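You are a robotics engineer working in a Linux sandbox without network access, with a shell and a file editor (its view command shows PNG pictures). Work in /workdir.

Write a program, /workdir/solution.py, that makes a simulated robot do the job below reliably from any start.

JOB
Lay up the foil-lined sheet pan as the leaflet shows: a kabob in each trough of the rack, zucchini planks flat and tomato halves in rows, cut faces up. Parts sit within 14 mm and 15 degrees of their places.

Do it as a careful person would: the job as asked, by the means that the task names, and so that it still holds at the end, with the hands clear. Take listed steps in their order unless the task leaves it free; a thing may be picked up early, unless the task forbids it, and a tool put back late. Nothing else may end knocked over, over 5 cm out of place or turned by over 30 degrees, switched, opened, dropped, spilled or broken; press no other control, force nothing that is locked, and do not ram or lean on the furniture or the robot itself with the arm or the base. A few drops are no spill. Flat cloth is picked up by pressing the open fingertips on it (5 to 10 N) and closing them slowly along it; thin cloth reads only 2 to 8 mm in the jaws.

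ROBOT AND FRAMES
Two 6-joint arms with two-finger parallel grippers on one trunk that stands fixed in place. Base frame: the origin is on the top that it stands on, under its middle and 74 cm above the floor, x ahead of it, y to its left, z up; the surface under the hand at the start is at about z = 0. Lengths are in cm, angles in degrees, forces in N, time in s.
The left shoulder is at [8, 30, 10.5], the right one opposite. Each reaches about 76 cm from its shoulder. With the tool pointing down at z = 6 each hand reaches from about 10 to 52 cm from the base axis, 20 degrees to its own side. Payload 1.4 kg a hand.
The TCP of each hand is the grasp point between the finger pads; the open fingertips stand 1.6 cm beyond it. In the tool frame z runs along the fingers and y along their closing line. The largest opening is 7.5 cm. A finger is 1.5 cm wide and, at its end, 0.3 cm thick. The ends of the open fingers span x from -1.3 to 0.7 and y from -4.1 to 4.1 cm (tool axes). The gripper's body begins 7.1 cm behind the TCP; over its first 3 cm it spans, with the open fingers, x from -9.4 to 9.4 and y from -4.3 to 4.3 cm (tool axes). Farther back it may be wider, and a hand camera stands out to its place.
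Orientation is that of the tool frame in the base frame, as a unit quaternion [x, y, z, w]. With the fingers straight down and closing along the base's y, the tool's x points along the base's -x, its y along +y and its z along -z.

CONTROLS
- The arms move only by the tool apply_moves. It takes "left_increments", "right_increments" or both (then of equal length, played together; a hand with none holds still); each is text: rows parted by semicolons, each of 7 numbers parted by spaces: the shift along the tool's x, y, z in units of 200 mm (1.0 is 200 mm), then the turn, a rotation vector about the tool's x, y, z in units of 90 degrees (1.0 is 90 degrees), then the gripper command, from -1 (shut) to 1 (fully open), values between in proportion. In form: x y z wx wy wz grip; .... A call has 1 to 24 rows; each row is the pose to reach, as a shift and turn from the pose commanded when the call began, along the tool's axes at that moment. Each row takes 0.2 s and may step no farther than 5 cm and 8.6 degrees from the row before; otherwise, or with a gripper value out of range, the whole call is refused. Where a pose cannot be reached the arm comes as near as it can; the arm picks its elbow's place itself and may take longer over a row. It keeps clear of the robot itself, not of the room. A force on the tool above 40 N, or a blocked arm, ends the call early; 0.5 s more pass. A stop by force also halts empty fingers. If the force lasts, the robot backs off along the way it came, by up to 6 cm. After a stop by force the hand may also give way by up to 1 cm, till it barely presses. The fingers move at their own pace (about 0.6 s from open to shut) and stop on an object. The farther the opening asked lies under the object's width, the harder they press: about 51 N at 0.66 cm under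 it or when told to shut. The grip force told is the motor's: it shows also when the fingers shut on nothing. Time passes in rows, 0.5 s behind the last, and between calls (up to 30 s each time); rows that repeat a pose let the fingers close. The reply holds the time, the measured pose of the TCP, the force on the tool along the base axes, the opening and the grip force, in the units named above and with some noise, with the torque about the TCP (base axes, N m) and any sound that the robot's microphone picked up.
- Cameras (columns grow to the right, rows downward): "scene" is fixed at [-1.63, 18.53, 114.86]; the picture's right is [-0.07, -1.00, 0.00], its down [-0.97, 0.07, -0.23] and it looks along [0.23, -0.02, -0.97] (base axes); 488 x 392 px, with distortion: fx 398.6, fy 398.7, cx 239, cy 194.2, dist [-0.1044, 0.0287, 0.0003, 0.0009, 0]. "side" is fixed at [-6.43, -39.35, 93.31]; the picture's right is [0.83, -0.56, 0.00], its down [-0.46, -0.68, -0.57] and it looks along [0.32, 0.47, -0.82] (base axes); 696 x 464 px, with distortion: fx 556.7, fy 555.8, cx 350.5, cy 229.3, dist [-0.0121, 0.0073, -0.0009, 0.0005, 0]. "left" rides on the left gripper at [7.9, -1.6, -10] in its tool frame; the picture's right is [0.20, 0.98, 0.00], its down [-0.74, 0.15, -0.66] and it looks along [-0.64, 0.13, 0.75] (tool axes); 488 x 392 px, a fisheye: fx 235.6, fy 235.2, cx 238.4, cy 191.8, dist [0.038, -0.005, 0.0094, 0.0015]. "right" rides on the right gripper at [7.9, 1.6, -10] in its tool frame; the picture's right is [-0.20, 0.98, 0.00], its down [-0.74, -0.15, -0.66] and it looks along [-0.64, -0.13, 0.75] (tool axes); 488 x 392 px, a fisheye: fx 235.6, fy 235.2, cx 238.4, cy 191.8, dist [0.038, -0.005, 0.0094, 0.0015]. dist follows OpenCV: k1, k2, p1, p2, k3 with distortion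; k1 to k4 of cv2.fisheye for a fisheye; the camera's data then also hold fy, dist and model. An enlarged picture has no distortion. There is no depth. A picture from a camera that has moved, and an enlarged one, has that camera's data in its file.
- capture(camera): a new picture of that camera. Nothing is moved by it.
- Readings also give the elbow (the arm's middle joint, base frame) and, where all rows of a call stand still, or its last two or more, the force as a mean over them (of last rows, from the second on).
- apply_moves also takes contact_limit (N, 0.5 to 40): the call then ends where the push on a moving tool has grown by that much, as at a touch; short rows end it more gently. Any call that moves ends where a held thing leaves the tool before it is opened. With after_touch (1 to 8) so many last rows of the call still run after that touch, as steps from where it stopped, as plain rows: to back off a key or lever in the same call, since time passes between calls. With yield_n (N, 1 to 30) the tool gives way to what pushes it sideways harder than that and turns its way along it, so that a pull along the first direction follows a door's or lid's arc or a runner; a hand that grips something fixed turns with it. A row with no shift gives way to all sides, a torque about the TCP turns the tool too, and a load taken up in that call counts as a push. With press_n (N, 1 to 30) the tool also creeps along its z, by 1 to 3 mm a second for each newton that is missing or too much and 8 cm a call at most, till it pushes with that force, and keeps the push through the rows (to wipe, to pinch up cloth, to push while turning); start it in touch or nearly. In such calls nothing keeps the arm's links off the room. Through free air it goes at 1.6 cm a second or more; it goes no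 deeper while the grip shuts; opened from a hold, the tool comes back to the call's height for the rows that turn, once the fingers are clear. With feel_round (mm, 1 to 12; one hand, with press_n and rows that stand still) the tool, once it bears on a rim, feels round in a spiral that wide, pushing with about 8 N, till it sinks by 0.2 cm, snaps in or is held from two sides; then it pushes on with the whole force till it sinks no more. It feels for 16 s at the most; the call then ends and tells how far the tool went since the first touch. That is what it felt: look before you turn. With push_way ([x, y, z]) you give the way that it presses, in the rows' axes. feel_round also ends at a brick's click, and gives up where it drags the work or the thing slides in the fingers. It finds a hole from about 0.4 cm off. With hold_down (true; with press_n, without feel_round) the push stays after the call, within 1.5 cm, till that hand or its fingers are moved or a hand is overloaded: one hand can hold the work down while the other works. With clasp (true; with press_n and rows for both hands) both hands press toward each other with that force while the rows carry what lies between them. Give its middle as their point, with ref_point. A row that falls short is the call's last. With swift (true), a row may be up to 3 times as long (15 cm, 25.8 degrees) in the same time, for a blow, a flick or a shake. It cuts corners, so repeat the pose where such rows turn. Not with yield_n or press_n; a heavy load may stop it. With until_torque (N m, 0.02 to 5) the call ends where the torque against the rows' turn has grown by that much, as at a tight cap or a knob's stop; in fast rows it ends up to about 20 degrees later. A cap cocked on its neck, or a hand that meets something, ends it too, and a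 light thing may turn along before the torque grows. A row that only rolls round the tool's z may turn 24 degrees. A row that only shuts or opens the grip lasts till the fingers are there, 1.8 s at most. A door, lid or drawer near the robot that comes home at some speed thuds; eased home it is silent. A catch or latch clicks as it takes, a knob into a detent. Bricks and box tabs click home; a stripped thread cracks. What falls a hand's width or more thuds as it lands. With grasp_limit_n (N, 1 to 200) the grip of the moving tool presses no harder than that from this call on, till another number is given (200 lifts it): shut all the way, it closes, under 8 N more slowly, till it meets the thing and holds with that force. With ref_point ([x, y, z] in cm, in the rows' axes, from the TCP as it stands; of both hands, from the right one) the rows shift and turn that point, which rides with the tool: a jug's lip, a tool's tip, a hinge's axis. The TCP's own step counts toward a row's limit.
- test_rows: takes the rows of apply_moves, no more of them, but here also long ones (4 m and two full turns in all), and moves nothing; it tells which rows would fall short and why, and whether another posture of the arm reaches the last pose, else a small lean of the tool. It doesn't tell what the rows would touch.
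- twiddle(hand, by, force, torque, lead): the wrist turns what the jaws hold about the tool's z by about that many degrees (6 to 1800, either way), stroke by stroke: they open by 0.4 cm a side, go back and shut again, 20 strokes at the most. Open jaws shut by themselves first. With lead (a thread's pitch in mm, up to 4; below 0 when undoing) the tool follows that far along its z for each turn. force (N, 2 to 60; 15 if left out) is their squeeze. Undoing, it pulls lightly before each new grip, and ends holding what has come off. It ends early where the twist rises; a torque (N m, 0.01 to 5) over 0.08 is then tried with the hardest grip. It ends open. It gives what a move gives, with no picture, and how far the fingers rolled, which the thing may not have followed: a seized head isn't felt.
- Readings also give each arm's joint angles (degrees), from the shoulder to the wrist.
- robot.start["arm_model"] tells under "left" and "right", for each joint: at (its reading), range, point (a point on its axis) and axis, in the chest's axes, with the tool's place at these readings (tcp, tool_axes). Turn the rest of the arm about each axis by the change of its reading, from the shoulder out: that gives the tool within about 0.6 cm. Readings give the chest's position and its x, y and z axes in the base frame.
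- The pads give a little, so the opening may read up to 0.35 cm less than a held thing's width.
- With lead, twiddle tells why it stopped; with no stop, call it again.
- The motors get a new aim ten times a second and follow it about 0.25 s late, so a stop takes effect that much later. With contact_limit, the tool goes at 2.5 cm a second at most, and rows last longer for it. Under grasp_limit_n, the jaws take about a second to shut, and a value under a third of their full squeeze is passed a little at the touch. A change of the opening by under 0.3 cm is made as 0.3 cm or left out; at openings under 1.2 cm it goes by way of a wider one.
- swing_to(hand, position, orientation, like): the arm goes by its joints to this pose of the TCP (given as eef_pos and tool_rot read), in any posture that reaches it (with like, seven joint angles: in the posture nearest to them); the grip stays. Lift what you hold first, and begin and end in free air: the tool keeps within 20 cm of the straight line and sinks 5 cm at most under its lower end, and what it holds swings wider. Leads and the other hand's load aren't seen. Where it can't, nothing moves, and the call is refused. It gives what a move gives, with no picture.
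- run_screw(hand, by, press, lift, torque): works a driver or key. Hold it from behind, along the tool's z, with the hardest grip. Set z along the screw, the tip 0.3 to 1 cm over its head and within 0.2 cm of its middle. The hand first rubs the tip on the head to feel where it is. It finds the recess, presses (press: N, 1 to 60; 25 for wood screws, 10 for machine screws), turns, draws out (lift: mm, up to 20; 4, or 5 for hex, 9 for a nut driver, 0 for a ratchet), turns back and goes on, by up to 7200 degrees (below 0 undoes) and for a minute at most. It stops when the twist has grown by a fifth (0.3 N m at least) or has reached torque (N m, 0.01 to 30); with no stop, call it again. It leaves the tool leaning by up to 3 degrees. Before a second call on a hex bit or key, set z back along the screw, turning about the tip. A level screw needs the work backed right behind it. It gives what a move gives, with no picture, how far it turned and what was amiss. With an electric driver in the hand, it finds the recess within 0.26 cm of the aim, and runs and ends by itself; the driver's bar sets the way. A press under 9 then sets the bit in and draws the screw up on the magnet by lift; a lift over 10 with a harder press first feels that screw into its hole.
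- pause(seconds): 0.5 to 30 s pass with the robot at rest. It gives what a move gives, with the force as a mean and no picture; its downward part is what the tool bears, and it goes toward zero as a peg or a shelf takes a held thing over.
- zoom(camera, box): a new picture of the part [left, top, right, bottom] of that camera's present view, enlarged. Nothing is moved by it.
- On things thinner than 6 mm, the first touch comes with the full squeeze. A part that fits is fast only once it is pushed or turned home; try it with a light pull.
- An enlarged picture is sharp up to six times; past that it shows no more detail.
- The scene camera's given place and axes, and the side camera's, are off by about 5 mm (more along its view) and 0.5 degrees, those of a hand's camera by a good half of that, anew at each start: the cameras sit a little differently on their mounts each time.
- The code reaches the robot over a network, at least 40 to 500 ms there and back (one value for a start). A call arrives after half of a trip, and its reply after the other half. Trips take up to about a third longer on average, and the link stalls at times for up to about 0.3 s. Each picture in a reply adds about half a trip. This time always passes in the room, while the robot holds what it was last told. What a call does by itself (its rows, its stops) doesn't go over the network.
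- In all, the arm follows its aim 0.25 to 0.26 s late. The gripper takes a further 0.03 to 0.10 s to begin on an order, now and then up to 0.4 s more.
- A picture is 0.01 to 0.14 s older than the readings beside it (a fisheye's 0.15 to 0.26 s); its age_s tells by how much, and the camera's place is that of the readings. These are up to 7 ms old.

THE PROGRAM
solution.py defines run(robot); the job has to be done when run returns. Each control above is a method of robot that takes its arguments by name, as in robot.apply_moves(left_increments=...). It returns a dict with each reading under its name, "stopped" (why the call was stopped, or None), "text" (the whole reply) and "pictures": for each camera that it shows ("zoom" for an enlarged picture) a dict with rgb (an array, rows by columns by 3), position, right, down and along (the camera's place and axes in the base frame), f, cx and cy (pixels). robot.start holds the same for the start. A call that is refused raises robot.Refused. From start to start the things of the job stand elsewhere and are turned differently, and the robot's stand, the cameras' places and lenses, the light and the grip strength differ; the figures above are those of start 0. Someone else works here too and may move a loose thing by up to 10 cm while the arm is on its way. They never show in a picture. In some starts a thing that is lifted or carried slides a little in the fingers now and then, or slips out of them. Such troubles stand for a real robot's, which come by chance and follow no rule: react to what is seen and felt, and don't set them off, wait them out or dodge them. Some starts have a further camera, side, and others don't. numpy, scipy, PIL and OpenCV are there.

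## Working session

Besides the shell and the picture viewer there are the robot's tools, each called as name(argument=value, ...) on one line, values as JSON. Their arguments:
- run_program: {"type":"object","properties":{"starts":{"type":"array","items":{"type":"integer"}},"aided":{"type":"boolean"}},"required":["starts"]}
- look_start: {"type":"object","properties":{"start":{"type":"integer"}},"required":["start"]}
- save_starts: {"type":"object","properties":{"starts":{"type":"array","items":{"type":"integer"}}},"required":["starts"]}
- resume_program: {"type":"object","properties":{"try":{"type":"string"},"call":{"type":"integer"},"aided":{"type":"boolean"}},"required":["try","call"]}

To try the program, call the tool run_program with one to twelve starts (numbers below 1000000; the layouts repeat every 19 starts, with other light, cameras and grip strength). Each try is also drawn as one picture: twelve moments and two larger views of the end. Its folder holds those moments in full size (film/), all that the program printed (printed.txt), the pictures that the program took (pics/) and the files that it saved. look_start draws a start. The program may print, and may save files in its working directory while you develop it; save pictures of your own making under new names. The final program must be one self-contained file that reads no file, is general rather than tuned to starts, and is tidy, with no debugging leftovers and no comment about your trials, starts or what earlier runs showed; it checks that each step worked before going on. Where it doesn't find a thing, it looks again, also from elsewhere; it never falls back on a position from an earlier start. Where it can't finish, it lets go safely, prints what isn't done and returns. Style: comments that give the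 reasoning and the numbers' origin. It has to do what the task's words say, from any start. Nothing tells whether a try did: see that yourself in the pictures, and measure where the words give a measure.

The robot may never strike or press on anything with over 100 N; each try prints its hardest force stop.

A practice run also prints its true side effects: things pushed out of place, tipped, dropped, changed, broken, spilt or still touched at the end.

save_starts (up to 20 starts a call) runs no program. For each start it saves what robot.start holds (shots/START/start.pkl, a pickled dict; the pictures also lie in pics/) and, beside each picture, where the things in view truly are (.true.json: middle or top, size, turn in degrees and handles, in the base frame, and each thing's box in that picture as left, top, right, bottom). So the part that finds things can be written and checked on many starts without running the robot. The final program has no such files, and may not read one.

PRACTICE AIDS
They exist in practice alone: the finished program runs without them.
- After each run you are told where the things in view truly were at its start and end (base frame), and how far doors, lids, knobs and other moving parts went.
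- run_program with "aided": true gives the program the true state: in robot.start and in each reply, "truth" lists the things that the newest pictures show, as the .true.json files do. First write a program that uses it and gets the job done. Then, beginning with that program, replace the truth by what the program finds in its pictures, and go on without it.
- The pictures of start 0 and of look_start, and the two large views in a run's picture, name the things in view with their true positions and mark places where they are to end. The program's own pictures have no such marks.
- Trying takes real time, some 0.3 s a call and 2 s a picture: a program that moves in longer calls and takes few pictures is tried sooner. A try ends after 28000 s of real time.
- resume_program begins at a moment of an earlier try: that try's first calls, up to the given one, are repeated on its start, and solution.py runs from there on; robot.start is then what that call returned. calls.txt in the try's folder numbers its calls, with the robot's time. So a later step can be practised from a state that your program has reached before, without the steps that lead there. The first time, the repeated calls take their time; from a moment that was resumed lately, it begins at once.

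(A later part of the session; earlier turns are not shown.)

run_program(starts=[2029,2030,2031,2032,2033,2034,2035,2036,2037,2038])

```text
start 2029: the program ran to its end; ended at 1087 s after 572 calls; force stops 0; side effects: none; picture: runs/089_start2029/film.png
truly, at the start (base frame, cm): foil-lined sheet pan middle [37.8, -1.9, 1.2], turned 1.0 degrees; kabob rack middle [32.2, 28.5, 1.7], turned 1.0 degrees; shaped beef kabob middle [46.3, 37.0, 1.9], turned 3.0 degrees; zucchini plank middle [8.6, -12.2, 0.9], turned 35.0 degrees; shaped beef kabob middle [45.8, 31.6, 1.9], turned -1.0 degrees; zucchini plank middle [31.2, -25.2, 1.3], turned -3.0 degrees; shaped beef kabob middle [46.5, 22.6, 1.9], turned -86.0 degrees; zucchini plank middle [61.6, -32.1, 0.9], turned -104.0 degrees; shaped beef kabob middle [59.2, 34.3, 1.5], turned -79.0 degrees; zucchini plank middle [49.3, -28.4, 1.3], turned -95.0 degrees; tomato half middle [30.9, -39.5, 1.6], turned -90.0 degrees; tomato half middle [40.0, -37.7, 1.6], turned 113.0 degrees; tomato half middle [50.9, -42.0, 1.6], turned -63.0 degrees; meat platter middle [39.0, 28.7, 0.6], turned -89.0 degrees; vegetable platter middle [39.4, -33.5, 0.6], turned -90.0 degrees; checked tea towel middle [35.6, -64.0, 1.8], its own corners [[32.6, -56.0, 0.1], [26.8, -61.8, 1.8], [42.5, -74.5, 0.1], [49.5, -59.7, 0.1]], 33% lying open
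truly, at the end (base frame, cm): foil-lined sheet pan middle [37.8, -1.9, 1.2], turned 1.0 degrees; kabob rack middle [38.0, 6.5, 1.7], turned -88.0 degrees; shaped beef kabob middle [35.6, 6.4, 2.8], turned -88.0 degrees; zucchini plank middle [40.5, -4.4, 1.3], turned 91.0 degrees; shaped beef kabob middle [40.4, 6.4, 2.9], turned -88.0 degrees; zucchini plank middle [35.8, -4.6, 1.3], turned 92.0 degrees; shaped beef kabob middle [45.2, 6.3, 2.9], turned 92.0 degrees; zucchini plank middle [61.6, -32.1, 0.9], turned -104.0 degrees; shaped beef kabob middle [30.7, 6.2, 2.9], turned 92.0 degrees; zucchini plank middle [45.9, -3.9, 2.6], turned -89.0 degrees; tomato half middle [30.9, -39.5, 1.6], turned -90.0 degrees; tomato half middle [40.0, -37.7, 1.6], turned 113.0 degrees; tomato half middle [50.9, -42.0, 1.6], turned -63.0 degrees
The kabob needs another try: the held thing left the tool.
The plank needs another try: the force on the tool changed by as much as was asked.
The plank needs another try: it is not where it was seen.
The plank needs another try: it is not where it was seen.
The plank needs another try: the arm cannot get there.
Not in place: 2 x plank, 3 x tomato

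start 2030: the program ran to its end; ended at 900 s after 460 calls; force stops 0; side effects: none; picture: runs/089_start2030/film.png
truly, at the start (base frame, cm): foil-lined sheet pan middle [38.4, 6.4, 1.2], turned -3.0 degrees; kabob rack middle [30.3, 37.9, 1.7], turned 2.0 degrees; shaped beef kabob middle [34.0, 58.0, 1.5], turned 136.0 degrees; zucchini plank middle [13.0, -7.2, 0.9], turned -83.0 degrees; shaped beef kabob middle [44.8, 43.7, 1.9], turned 137.0 degrees; zucchini plank middle [32.7, -18.8, 1.3], turned 21.0 degrees; shaped beef kabob middle [58.7, 38.8, 1.5], turned -89.0 degrees; zucchini plank middle [42.7, -19.2, 1.3], turned -88.0 degrees; shaped beef kabob middle [44.3, 30.4, 1.9], turned 0.0 degrees; zucchini plank middle [49.3, -18.4, 1.3], turned -95.0 degrees; tomato half middle [29.7, -29.7, 1.6], turned 172.0 degrees; tomato half middle [39.4, -29.5, 1.6], turned -40.0 degrees; tomato half middle [67.7, -19.5, 1.2], turned 57.0 degrees; vegetable platter middle [39.4, -23.5, 0.6], turned -90.0 degrees; meat platter middle [37.1, 38.2, 0.6], turned -88.0 degrees; checked tea towel middle [35.6, -54.0, 1.8], its own corners [[32.6, -46.0, 0.1], [26.8, -51.8, 1.8], [42.5, -64.5, 0.1], [49.5, -49.7, 0.1]], 33% lying open
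truly, at the end (base frame, cm): foil-lined sheet pan middle [38.4, 6.4, 1.2], turned -3.0 degrees; kabob rack middle [38.9, 15.1, 1.7], turned 88.0 degrees; shaped beef kabob middle [36.5, 15.4, 2.8], turned -92.0 degrees; zucchini plank middle [35.9, 2.6, 1.3], turned -92.0 degrees; shaped beef kabob middle [41.2, 15.0, 2.9], turned -92.0 degrees; zucchini plank middle [40.8, 2.7, 1.3], turned 87.0 degrees; shaped beef kabob middle [31.8, 15.5, 2.9], turned 88.0 degrees; zucchini plank middle [46.0, 2.2, 1.3], turned -92.0 degrees; shaped beef kabob middle [46.0, 14.9, 2.9], turned 88.0 degrees; zucchini plank middle [30.9, 2.9, 1.3], turned 88.0 degrees; tomato half middle [44.1, -5.8, 1.6], turned 97.0 degrees; tomato half middle [37.8, -5.6, 1.6], turned 44.0 degrees; tomato half middle [31.5, -5.1, 1.6], turned 81.0 degrees
The pan is laid up as the leaflet shows.

start 2031: the program ran to its end; ended at 911 s after 504 calls; force stops 0; side effects: none; picture: runs/089_start2031/film.png
truly, at the start (base frame, cm): foil-lined sheet pan middle [27.8, -2.9, 1.2], turned -4.0 degrees; kabob rack middle [20.1, 28.8, 1.7], turned 0.0 degrees; shaped beef kabob middle [34.4, 36.9, 1.9], turned 2.0 degrees; zucchini plank middle [22.8, -47.6, 0.9], turned -169.0 degrees; shaped beef kabob middle [33.8, 31.5, 1.9], turned -2.0 degrees; zucchini plank middle [26.1, -28.4, 1.3], turned -93.0 degrees; shaped beef kabob middle [25.8, 46.0, 1.5], turned -155.0 degrees; zucchini plank middle [32.7, -29.2, 1.3], turned -88.0 degrees; shaped beef kabob middle [33.9, 20.7, 1.9], turned -2.0 degrees; zucchini plank middle [39.3, -28.4, 1.3], turned -95.0 degrees; tomato half middle [-2.1, -16.3, 1.2], turned -170.0 degrees; tomato half middle [52.8, -31.3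, 1.2], turned -137.0 degrees; tomato half middle [40.4, -47.2, 1.2], turned -157.0 degrees; vegetable platter middle [29.4, -33.5, 0.6], turned -90.0 degrees; meat platter middle [26.9, 28.8, 0.6], turned -90.0 degrees; leaflet middle [54.7, 1.7, 13.3], turned -86.0 degrees
truly, at the end (base frame, cm): foil-lined sheet pan middle [27.8, -2.9, 1.2], turned -4.0 degrees; kabob rack middle [28.6, 5.7, 1.7], turned -95.0 degrees; shaped beef kabob middle [26.1, 5.8, 2.9], turned -95.0 degrees; zucchini plank middle [20.2, -6.0, 1.3], turned -94.0 degrees; shaped beef kabob middle [31.0, 5.6, 2.8], turned -95.0 degrees; zucchini plank middle [30.0, -6.8, 1.3], turned -93.0 degrees; shaped beef kabob middle [21.4, 6.1, 2.9], turned 85.0 degrees; zucchini plank middle [35.1, -7.1, 1.3], turned -94.0 degrees; shaped beef kabob middle [35.8, 5.1, 2.9], turned -95.0 degrees; zucchini plank middle [25.1, -6.4, 1.3], turned -94.0 degrees; tomato half middle [27.0, -15.0, 1.6], turned 179.0 degrees; tomato half middle [33.5, -15.3, 1.6], turned -137.0 degrees; tomato half middle [20.3, -14.3, 1.6], turned -121.0 degrees
The pan is laid up as the leaflet shows.

start 2032: the program ran to its end; ended at 920 s after 461 calls; force stops 0; side effects: none; picture: runs/089_start2032/film.png
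truly, at the start (base frame, cm): foil-lined sheet pan middle [32.4, 18.0, 1.2], turned 0.0 degrees; kabob rack middle [26.5, 48.2, 1.7], turned 2.0 degrees; shaped beef kabob middle [31.1, 64.4, 1.5], turned -9.0 degrees; zucchini plank middle [21.9, -9.2, 1.3], turned -82.0 degrees; shaped beef kabob middle [40.1, 51.3, 1.9], turned 0.0 degrees; zucchini plank middle [28.4, -7.9, 1.3], turned -89.0 degrees; shaped beef kabob middle [40.9, 46.0, 1.9], turned 4.0 degrees; zucchini plank middle [35.1, -8.1, 1.3], turned -84.0 degrees; shaped beef kabob middle [40.7, 70.9, 1.5], turned 104.0 degrees; zucchini plank middle [41.6, -6.8, 1.3], turned -91.0 degrees; tomato half middle [24.1, -19.3, 1.6], turned -86.0 degrees; tomato half middle [32.9, -20.6, 1.6], turned -14.0 degrees; tomato half middle [29.3, -27.8, 1.2], turned -93.0 degrees; meat platter middle [33.3, 48.4, 0.6], turned -88.0 degrees; checked tea towel middle [30.6, -44.0, 1.8], its own corners [[27.6, -36.0, 0.1], [21.8, -41.8, 1.8], [37.5, -54.5, 0.1], [44.5, -39.7, 0.1]], 33% lying open; vegetable platter middle [32.1, -12.7, 0.6], turned -86.0 degrees
truly, at the end (base frame, cm): foil-lined sheet pan middle [32.4, 18.0, 1.2], turned 0.0 degrees; kabob rack middle [32.5, 26.5, 1.7], turned 90.0 degrees; shaped beef kabob middle [30.1, 26.4, 2.9], turned 90.0 degrees; zucchini plank middle [30.2, 14.1, 1.3], turned -89.0 degrees; shaped beef kabob middle [34.9, 26.3, 2.8], turned 90.0 degrees; zucchini plank middle [35.1, 14.1, 1.3], turned -90.0 degrees; shaped beef kabob middle [39.7, 26.4, 2.8], turned 90.0 degrees; zucchini plank middle [40.1, 14.0, 1.3], turned -90.0 degrees; shaped beef kabob middle [25.2, 26.6, 2.9], turned 90.0 degrees; zucchini plank middle [25.2, 14.3, 1.3], turned -90.0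 degrees; tomato half middle [32.6, 6.3, 1.6], turned 47.0 degrees; tomato half middle [38.9, 6.3, 1.6], turned -146.0 degrees; tomato half middle [26.1, 6.3, 1.6], turned -166.0 degrees
The pan is laid up as the leaflet shows.

start 2033: the program ran to its end; ended at 766 s after 445 calls; force stops 0; side effects: none; picture: runs/089_start2033/film.png
truly, at the start (base frame, cm): foil-lined sheet pan middle [25.8, 19.0, 1.2], turned 1.0 degrees; kabob rack middle [16.2, 51.0, 1.8], turned -18.0 degrees; shaped beef kabob middle [35.1, 54.4, 1.9], turned -154.0 degrees; zucchini plank middle [17.4, -9.9, 1.3], turned -81.0 degrees; shaped beef kabob middle [51.0, 64.3, 1.5], turned -27.0 degrees; zucchini plank middle [23.9, -8.5, 1.3], turned -88.0 degrees; shaped beef kabob middle [48.6, 43.6, 1.8], turned 17.0 degrees; zucchini plank middle [30.6, -8.7, 1.3], turned -83.0 degrees; shaped beef kabob middle [33.2, 45.3, 1.9], turned 152.0 degrees; zucchini plank middle [37.1, -7.3, 1.3], turned -90.0 degrees; tomato half middle [18.7, -19.8, 1.6], turned 52.0 degrees; tomato half middle [53.8, -11.7, 1.2], turned -72.0 degrees; tomato half middle [34.1, -20.8, 1.6], turned -160.0 degrees; leaflet middle [56.2, 17.5, 13.3], turned -90.0 degrees; checked tea towel middle [25.6, -44.0, 1.8], its own corners [[22.6, -36.0, 0.1], [16.8, -41.8, 1.8], [32.5, -54.5, 0.1], [39.5, -39.7, 0.1]], 33% lying open; vegetable platter middle [27.7, -13.3, 0.6], turned -85.0 degrees
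truly, at the end (base frame, cm): foil-lined sheet pan middle [25.8, 19.0, 1.2], turned 1.0 degrees; kabob rack middle [25.8, 27.7, 1.7], turned -89.0 degrees; shaped beef kabob middle [28.2, 27.7, 2.8], turned -89.0 degrees; zucchini plank middle [18.4, 15.3, 1.3], turned -89.0 degrees; shaped beef kabob middle [18.6, 27.8, 2.9], turned 91.0 degrees; zucchini plank middle [28.5, 15.3, 1.3], turned -89.0 degrees; shaped beef kabob middle [23.3, 27.7, 2.9], turned 90.0 degrees; zucchini plank middle [33.4, 15.3, 1.3], turned -90.0 degrees; shaped beef kabob middle [33.0, 27.8, 2.9], turned -89.0 degrees; zucchini plank middle [23.4, 15.3, 1.3], turned -89.0 degrees; tomato half middle [25.8, 7.3, 1.6], turned -175.0 degrees; tomato half middle [19.8, 7.2, 1.6], turned -25.0 degrees; tomato half middle [32.2, 7.3, 1.6], turned 81.0 degrees; checked tea towel middle [25.6, -44.0, 1.8], its own corners [[22.6, -36.0, 0.1], [16.8, -41.8, 1.8], [32.5, -54.5, 0.1], [39.5, -39.7, 0.1]], 33% lying open
The pan is laid up as the leaflet shows.

start 2034: the program ran to its end; ended at 842 s after 464 calls; force stops 0; side effects: none; picture: runs/089_start2034/film.png
truly, at the start (base frame, cm): foil-lined sheet pan middle [33.9, 7.5, 1.2], turned -3.0 degrees; kabob rack middle [26.8, 38.0, 1.7], turned 3.0 degrees; shaped beef kabob middle [39.3, 42.5, 1.9], turned -177.0 degrees; zucchini plank middle [24.5, -19.2, 1.3], turned -86.0 degrees; shaped beef kabob middle [32.7, 53.8, 1.6], turned -177.0 degrees; zucchini plank middle [31.1, -18.4, 1.3], turned -93.0 degrees; shaped beef kabob middle [59.2, 43.8, 1.5], turned -25.0 degrees; zucchini plank middle [37.7, -19.2, 1.3], turned -88.0 degrees; shaped beef kabob middle [40.9, 30.7, 1.9], turned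 1.0 degrees; zucchini plank middle [44.3, -18.4, 1.3], turned -95.0 degrees; tomato half middle [25.9, -29.5, 1.6], turned -90.0 degrees; tomato half middle [34.0, -31.1, 1.6], turned -57.0 degrees; tomato half middle [58.1, -23.7, 1.2], turned -121.0 degrees; vegetable platter middle [34.4, -23.5, 0.6], turned -90.0 degrees; meat platter middle [33.6, 38.4, 0.6], turned -87.0 degrees; checked tea towel middle [30.6, -54.0, 1.8], its own corners [[27.6, -46.0, 0.1], [21.8, -51.8, 1.8], [37.5, -64.5, 0.1], [44.5, -49.7, 0.1]], 33% lying open
truly, at the end (base frame, cm): foil-lined sheet pan middle [33.9, 7.5, 1.2], turned -3.0 degrees; kabob rack middle [34.5, 15.5, 1.7], turned -92.0 degrees; shaped beef kabob middle [36.9, 15.2, 2.9], turned 88.0 degrees; zucchini plank middle [31.3, 4.0, 1.3], turned -92.0 degrees; shaped beef kabob middle [32.1, 15.6, 2.8], turned 88.0 degrees; zucchini plank middle [41.2, 3.3, 1.3], turned -93.0 degrees; shaped beef kabob middle [27.3, 15.7, 2.9], turned -92.0 degrees; zucchini plank middle [36.2, 3.8, 1.3], turned 87.0 degrees; shaped beef kabob middle [41.6, 15.1, 2.9], turned 88.0 degrees; zucchini plank middle [26.6, 4.1, 1.3], turned -92.0 degrees; tomato half middle [33.3, -4.5, 1.6], turned -54.0 degrees; tomato half middle [39.7, -4.8, 1.6], turned -32.0 degrees; tomato half middle [27.3, -3.9, 1.6], turned -133.0 degrees
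The plank needs another try: the held thing left the tool.
The pan is laid up as the leaflet shows.

start 2035: the program ran to its end; ended at 1102 s after 512 calls; force stops 0; side effects: none; picture: runs/089_start2035/film.png
truly, at the start (base frame, cm): foil-lined sheet pan middle [35.3, 8.7, 1.2], turned -6.0 degrees; kabob rack middle [24.4, 39.6, 1.8], turned -22.0 degrees; shaped beef kabob middle [40.6, 59.0, 1.5], turned 118.0 degrees; zucchini plank middle [19.4, -15.9, 0.9], turned 38.0 degrees; shaped beef kabob middle [68.8, 40.6, 1.5], turned -89.0 degrees; zucchini plank middle [31.5, -14.0, 1.3], turned 2.0 degrees; shaped beef kabob middle [47.3, 42.7, 1.9], turned 124.0 degrees; zucchini plank middle [41.7, -17.7, 1.3], turned -89.0 degrees; shaped beef kabob middle [60.0, 34.3, 1.5], turned -22.0 degrees; zucchini plank middle [48.3, -17.0, 1.3], turned -96.0 degrees; tomato half middle [29.7, -27.9, 1.6], turned -91.0 degrees; tomato half middle [66.3, -26.8, 1.2], turned -56.0 degrees; tomato half middle [51.9, -39.1, 1.2], turned -70.0 degrees; vegetable platter middle [38.3, -21.9, 0.6], turned -91.0 degrees; meat platter middle [39.4, 39.5, 0.6], turned -90.0 degrees; checked tea towel middle [35.6, -54.0, 1.8], its own corners [[32.6, -46.0, 0.1], [26.8, -51.8, 1.8], [42.5, -64.5, 0.1], [49.5, -49.7, 0.1]], 33% lying open
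truly, at the end (base frame, cm): foil-lined sheet pan middle [35.3, 8.7, 1.2], turned -6.0 degrees; kabob rack middle [36.1, 17.1, 1.7], turned 84.0 degrees; shaped beef kabob middle [38.5, 16.9, 2.9], turned -96.0 degrees; zucchini plank middle [32.5, 5.4, 1.3], turned 85.0 degrees; shaped beef kabob middle [29.0, 17.7, 2.8], turned 84.0 degrees; zucchini plank middle [27.6, 5.6, 1.3], turned 85.0 degrees; shaped beef kabob middle [43.3, 16.3, 2.9], turned -96.0 degrees; zucchini plank middle [42.5, 4.1, 1.3], turned -95.0 degrees; shaped beef kabob middle [33.7, 17.3, 2.9], turned -96.0 degrees; zucchini plank middle [37.5, 4.6, 1.3], turned -95.0 degrees; tomato half middle [40.7, -3.7, 1.6], turned 28.0 degrees; tomato half middle [28.0, -2.4, 1.6], turned -31.0 degrees; tomato half middle [34.1, -3.1, 1.6], turned -166.0 degrees
The kabob needs another try: the held thing left the tool.
The kabob needs another try: the held thing left the tool.
The pan is laid up as the leaflet shows.

start 2036: the program ran to its end; ended at 703 s after 433 calls; force stops 0; side effects: none; picture: runs/089_start2036/film.png
truly, at the start (base frame, cm): foil-lined sheet pan middle [39.1, -3.2, 1.2], turned -1.0 degrees; kabob rack middle [29.7, 29.7, 1.7], turned -3.0 degrees; shaped beef kabob middle [41.2, 48.5, 1.5], turned 115.0 degrees; zucchini plank middle [11.2, -7.9, 0.9], turned -73.0 degrees; shaped beef kabob middle [43.5, 31.7, 1.9], turned -5.0 degrees; zucchini plank middle [33.9, -27.7, 1.3], turned -147.0 degrees; shaped beef kabob middle [43.8, 26.3, 1.9], turned -1.0 degrees; zucchini plank middle [42.7, -29.2, 1.3], turned -88.0 degrees; shaped beef kabob middle [42.9, 20.9, 1.9], turned -5.0 degrees; zucchini plank middle [49.3, -28.4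, 1.3], turned -95.0 degrees; tomato half middle [30.9, -39.5, 1.6], turned -90.0 degrees; tomato half middle [30.3, -47.0, 1.3], turned -118.0 degrees; tomato half middle [59.1, -30.4, 1.2], turned -170.0 degrees; vegetable platter middle [39.4, -33.5, 0.6], turned -90.0 degrees; meat platter middle [36.5, 29.4, 0.6], turned -93.0 degrees; leaflet middle [66.4, -4.8, 13.3], turned -91.0 degrees
truly, at the end (base frame, cm): foil-lined sheet pan middle [39.1, -3.2, 1.2], turned -1.0 degrees; kabob rack middle [39.3, 5.0, 1.7], turned -90.0 degrees; shaped beef kabob middle [32.1, 5.0, 2.9], turned -90.0 degrees; zucchini plank middle [31.8, -6.8, 1.3], turned -90.0 degrees; shaped beef kabob middle [36.8, 5.1, 2.9], turned -90.0 degrees; zucchini plank middle [41.8, -7.0, 1.3], turned -90.0 degrees; shaped beef kabob middle [46.5, 4.9, 2.8], turned -90.0 degrees; zucchini plank middle [46.6, -7.2, 1.3], turned -90.0 degrees; shaped beef kabob middle [41.7, 5.1, 2.9], turned -90.0 degrees; zucchini plank middle [36.7, -7.1, 1.3], turned -91.0 degrees; tomato half middle [45.4, -15.3, 1.6], turned -5.0 degrees; tomato half middle [38.7, -15.4, 1.6], turned -11.0 degrees; tomato half middle [32.6, -15.1, 1.6], turned -146.0 degrees
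The pan is laid up as the leaflet shows.

start 2037: the program ran to its end; ended at 811 s after 465 calls; force stops 0; side effects: none; picture: runs/089_start2037/film.png
truly, at the start (base frame, cm): foil-lined sheet pan middle [37.1, 3.2, 1.2], turned 3.0 degrees; kabob rack middle [32.6, 34.5, 1.7], turned 0.0 degrees; shaped beef kabob middle [46.9, 42.6, 1.9], turned 2.0 degrees; zucchini plank middle [18.5, -8.9, 0.9], turned 103.0 degrees; shaped beef kabob middle [47.1, 33.6, 1.9], turned -171.0 degrees; zucchini plank middle [36.1, -23.4, 1.3], turned -93.0 degrees; shaped beef kabob middle [54.3, 54.2, 1.5], turned 12.0 degrees; zucchini plank middle [42.7, -24.2, 1.3], turned -88.0 degrees; shaped beef kabob middle [46.3, 26.4, 1.9], turned -2.0 degrees; zucchini plank middle [49.3, -23.4, 1.3], turned -95.0 degrees; tomato half middle [30.9, -34.5, 1.6], turned -90.0 degrees; tomato half middle [43.1, -47.1, 1.2], turned -43.0 degrees; tomato half middle [28.4, -20.2, 1.6], turned 117.0 degrees; vegetable platter middle [39.4, -28.5, 0.6], turned -90.0 degrees; meat platter middle [39.4, 34.5, 0.6], turned -90.0 degrees; checked tea towel middle [35.6, -59.0, 1.8], its own corners [[32.6, -51.0, 0.1], [26.8, -56.8, 1.8], [42.5, -69.5, 0.1], [49.5, -54.7, 0.1]], 33% lying open
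truly, at the end (base frame, cm): foil-lined sheet pan middle [37.1, 3.2, 1.2], turned 3.0 degrees; kabob rack middle [36.5, 11.8, 1.7], turned -86.0 degrees; shaped beef kabob middle [34.0, 11.8, 2.9], turned -86.0 degrees; zucchini plank middle [39.7, -0.8, 1.3], turned 94.0 degrees; shaped beef kabob middle [38.9, 12.0, 2.9], turned 94.0 degrees; zucchini plank middle [34.8, -0.7, 1.3], turned -86.0 degrees; shaped beef kabob middle [29.3, 11.3, 2.9], turned -86.0 degrees; zucchini plank middle [44.7, -0.2, 1.3], turned -86.0 degrees; shaped beef kabob middle [43.7, 12.2, 2.9], turned -86.0 degrees; zucchini plank middle [29.8, -0.8, 1.3], turned 93.0 degrees; tomato half middle [44.3, -8.1, 1.6], turned 42.0 degrees; tomato half middle [31.0, -9.0, 1.6], turned -56.0 degrees; tomato half middle [37.6, -8.5, 1.6], turned 178.0 degrees
The pan is laid up as the leaflet shows.

start 2038: the program ran to its end; ended at 885 s after 518 calls; force stops 0; side effects: none; picture: runs/089_start2038/film.png
truly, at the start (base frame, cm): foil-lined sheet pan middle [38.6, -2.9, 1.2], turned 1.0 degrees; kabob rack middle [26.0, 34.9, 1.8], turned 144.0 degrees; shaped beef kabob middle [43.5, 47.0, 1.5], turned 124.0 degrees; zucchini plank middle [13.3, -4.8, 0.9], turned -83.0 degrees; shaped beef kabob middle [61.8, 32.9, 1.5], turned 70.0 degrees; zucchini plank middle [16.2, -28.3, 0.9], turned -115.0 degrees; shaped beef kabob middle [46.9, 26.8, 1.9], turned 2.0 degrees; zucchini plank middle [42.7, -29.2, 1.3], turned -88.0 degrees; shaped beef kabob middle [46.3, 21.4, 1.9], turned -2.0 degrees; zucchini plank middle [49.3, -28.4, 1.3], turned -95.0 degrees; tomato half middle [32.8, -39.5, 1.6], turned -94.0 degrees; tomato half middle [42.0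, -52.8, 1.2], turned -136.0 degrees; tomato half middle [65.5, -31.0, 1.2], turned -125.0 degrees; meat platter middle [39.4, 29.5, 0.6], turned -90.0 degrees; vegetable platter middle [39.4, -33.5, 0.6], turned -90.0 degrees; checked tea towel middle [35.6, -64.0, 1.8], its own corners [[32.6, -56.0, 0.1], [26.8, -61.8, 1.8], [42.5, -74.5, 0.1], [49.5, -59.7, 0.1]], 33% lying open
truly, at the end (base frame, cm): foil-lined sheet pan middle [38.6, -2.9, 1.2], turned 1.0 degrees; kabob rack middle [38.6, 5.5, 1.7], turned 91.0 degrees; shaped beef kabob middle [36.2, 5.4, 2.9], turned -89.0 degrees; zucchini plank middle [41.1, -6.3, 1.3], turned -88.0 degrees; shaped beef kabob middle [31.4, 5.4, 2.9], turned 91.0 degrees; zucchini plank middle [31.2, -6.8, 1.3], turned 92.0 degrees; shaped beef kabob middle [45.8, 5.5, 2.9], turned -89.0 degrees; zucchini plank middle [46.0, -6.2, 1.3], turned -88.0 degrees; shaped beef kabob middle [41.0, 5.5, 2.9], turned -89.0 degrees; zucchini plank middle [36.1, -6.5, 1.3], turned 92.0 degrees; tomato half middle [45.3, -14.6, 1.6], turned -57.0 degrees; tomato half middle [38.9, -14.6, 1.6], turned -90.0 degrees; tomato half middle [32.3, -14.8, 1.6], turned -75.0 degrees
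The kabob needs another try: the force on the tool changed by as much as was asked.
The plank needs another try: it is not where it was seen.
The pan is laid up as the leaflet shows.
```

```bash
cd /workdir; wc -l runs/089_start2029/calls.txt; ls runs/089_start2029/pics | wc -l; cut -c1-170 runs/089_start2029/calls.txt | grep -v -E "zoom|capture" | tail -120
```

```text
572 runs/089_start2029/calls.txt
446
362 655.9 s apply_moves
363 658.0 s apply_moves
364 664.9 s test_rows
365 666.0 s apply_moves
366 672.2 s apply_moves
367 674.2 s apply_moves
369 675.7 s apply_moves
370 677.3 s apply_moves
371 678.5 s apply_moves
372 680.8 s apply_moves
373 682.1 s pause
374 683.7 s apply_moves
376 689.6 s apply_moves
377 692.9 s apply_moves
379 694.9 s apply_moves
380 696.7 s apply_moves
381 698.0 s apply_moves
382 698.8 s apply_moves
383 700.5 s apply_moves
384 706.7 s apply_moves
385 712.1 s apply_moves
386 713.2 s apply_moves
387 714.3 s apply_moves
395 723.1 s apply_moves
396 725.6 s apply_moves
397 731.8 s apply_moves
398 733.8 s apply_moves
405 741.7 s apply_moves
406 744.2 s apply_moves
407 750.3 s apply_moves
408 752.3 s apply_moves
409 758.6 s test_rows
410 759.6 s apply_moves
411 765.9 s apply_moves
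412 771.3 s apply_moves
413 772.4 s apply_moves
415 774.0 s pause
416 775.1 s pause
417 776.0 s apply_moves
418 777.1 s apply_moves
419 783.3 s apply_moves
420 784.7 s apply_moves
421 785.8 s apply_moves
429 794.6 s apply_moves
430 797.1 s apply_moves
431 800.3 s apply_moves
438 808.1 s apply_moves
439 810.6 s apply_moves
440 816.6 s apply_moves
441 818.5 s apply_moves
442 829.5 s test_rows
443 830.6 s apply_moves
444 836.8 s apply_moves
445 842.3 s apply_moves
447 843.9 s pause
448 845.0 s pause
449 846.0 s apply_moves
450 847.1 s apply_moves
451 853.5 s apply_moves
452 858.9 s apply_moves
453 860.0 s apply_moves
461 868.8 s apply_moves
462 871.4 s apply_moves
463 874.0 s apply_moves
470 882.7 s apply_moves
471 885.1 s apply_moves
472 887.5 s apply_moves
473 899.0 s test_rows
474 900.1 s apply_moves
475 905.8 s apply_moves
476 911.2 s apply_moves
477 912.9 s apply_moves
479 914.8 s apply_moves
480 915.7 s apply_moves
481 916.6 s apply_moves
482 917.7 s apply_moves
483 918.9 s pause
484 920.0 s pause
485 920.9 s apply_moves
486 922.2 s apply_moves
487 925.2 s apply_moves
488 928.1 s apply_moves
496 936.7 s apply_moves
497 937.7 s apply_moves
498 939.4 s apply_moves
505 948.0 s apply_moves
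506 950.4 s apply_moves
507 951.7 s apply_moves
508 957.7 s apply_moves
509 960.1 s apply_moves
510 961.8 s apply_moves
517 968.0 s apply_moves
518 969.3 s apply_moves
525 977.2 s apply_moves
526 978.5 s apply_moves
527 980.1 s apply_moves
528 986.1 s apply_moves
529 991.6 s apply_moves
530 994.0 s apply_moves
532 1000.6 s apply_moves
533 1006.1 s apply_moves
534 1008.4 s apply_moves
535 1009.6 s apply_moves
536 1015.6 s apply_moves
537 1018.0 s apply_moves
538 1019.7 s apply_moves
545 1025.8 s apply_moves
546 1027.2 s apply_moves
553 1030.9 s apply_moves
554 1036.9 s apply_moves
555 1040.8 s apply_moves
557 1046.2 s apply_moves
559 1050.3 s apply_moves
561 1055.7 s apply_moves
563 1059.8 s apply_moves
565 1065.0 s apply_moves
567 1069.0 s apply_moves
569 1074.5 s apply_moves
571 1080.3 s apply_moves
572 1086.5 s apply_moves
```

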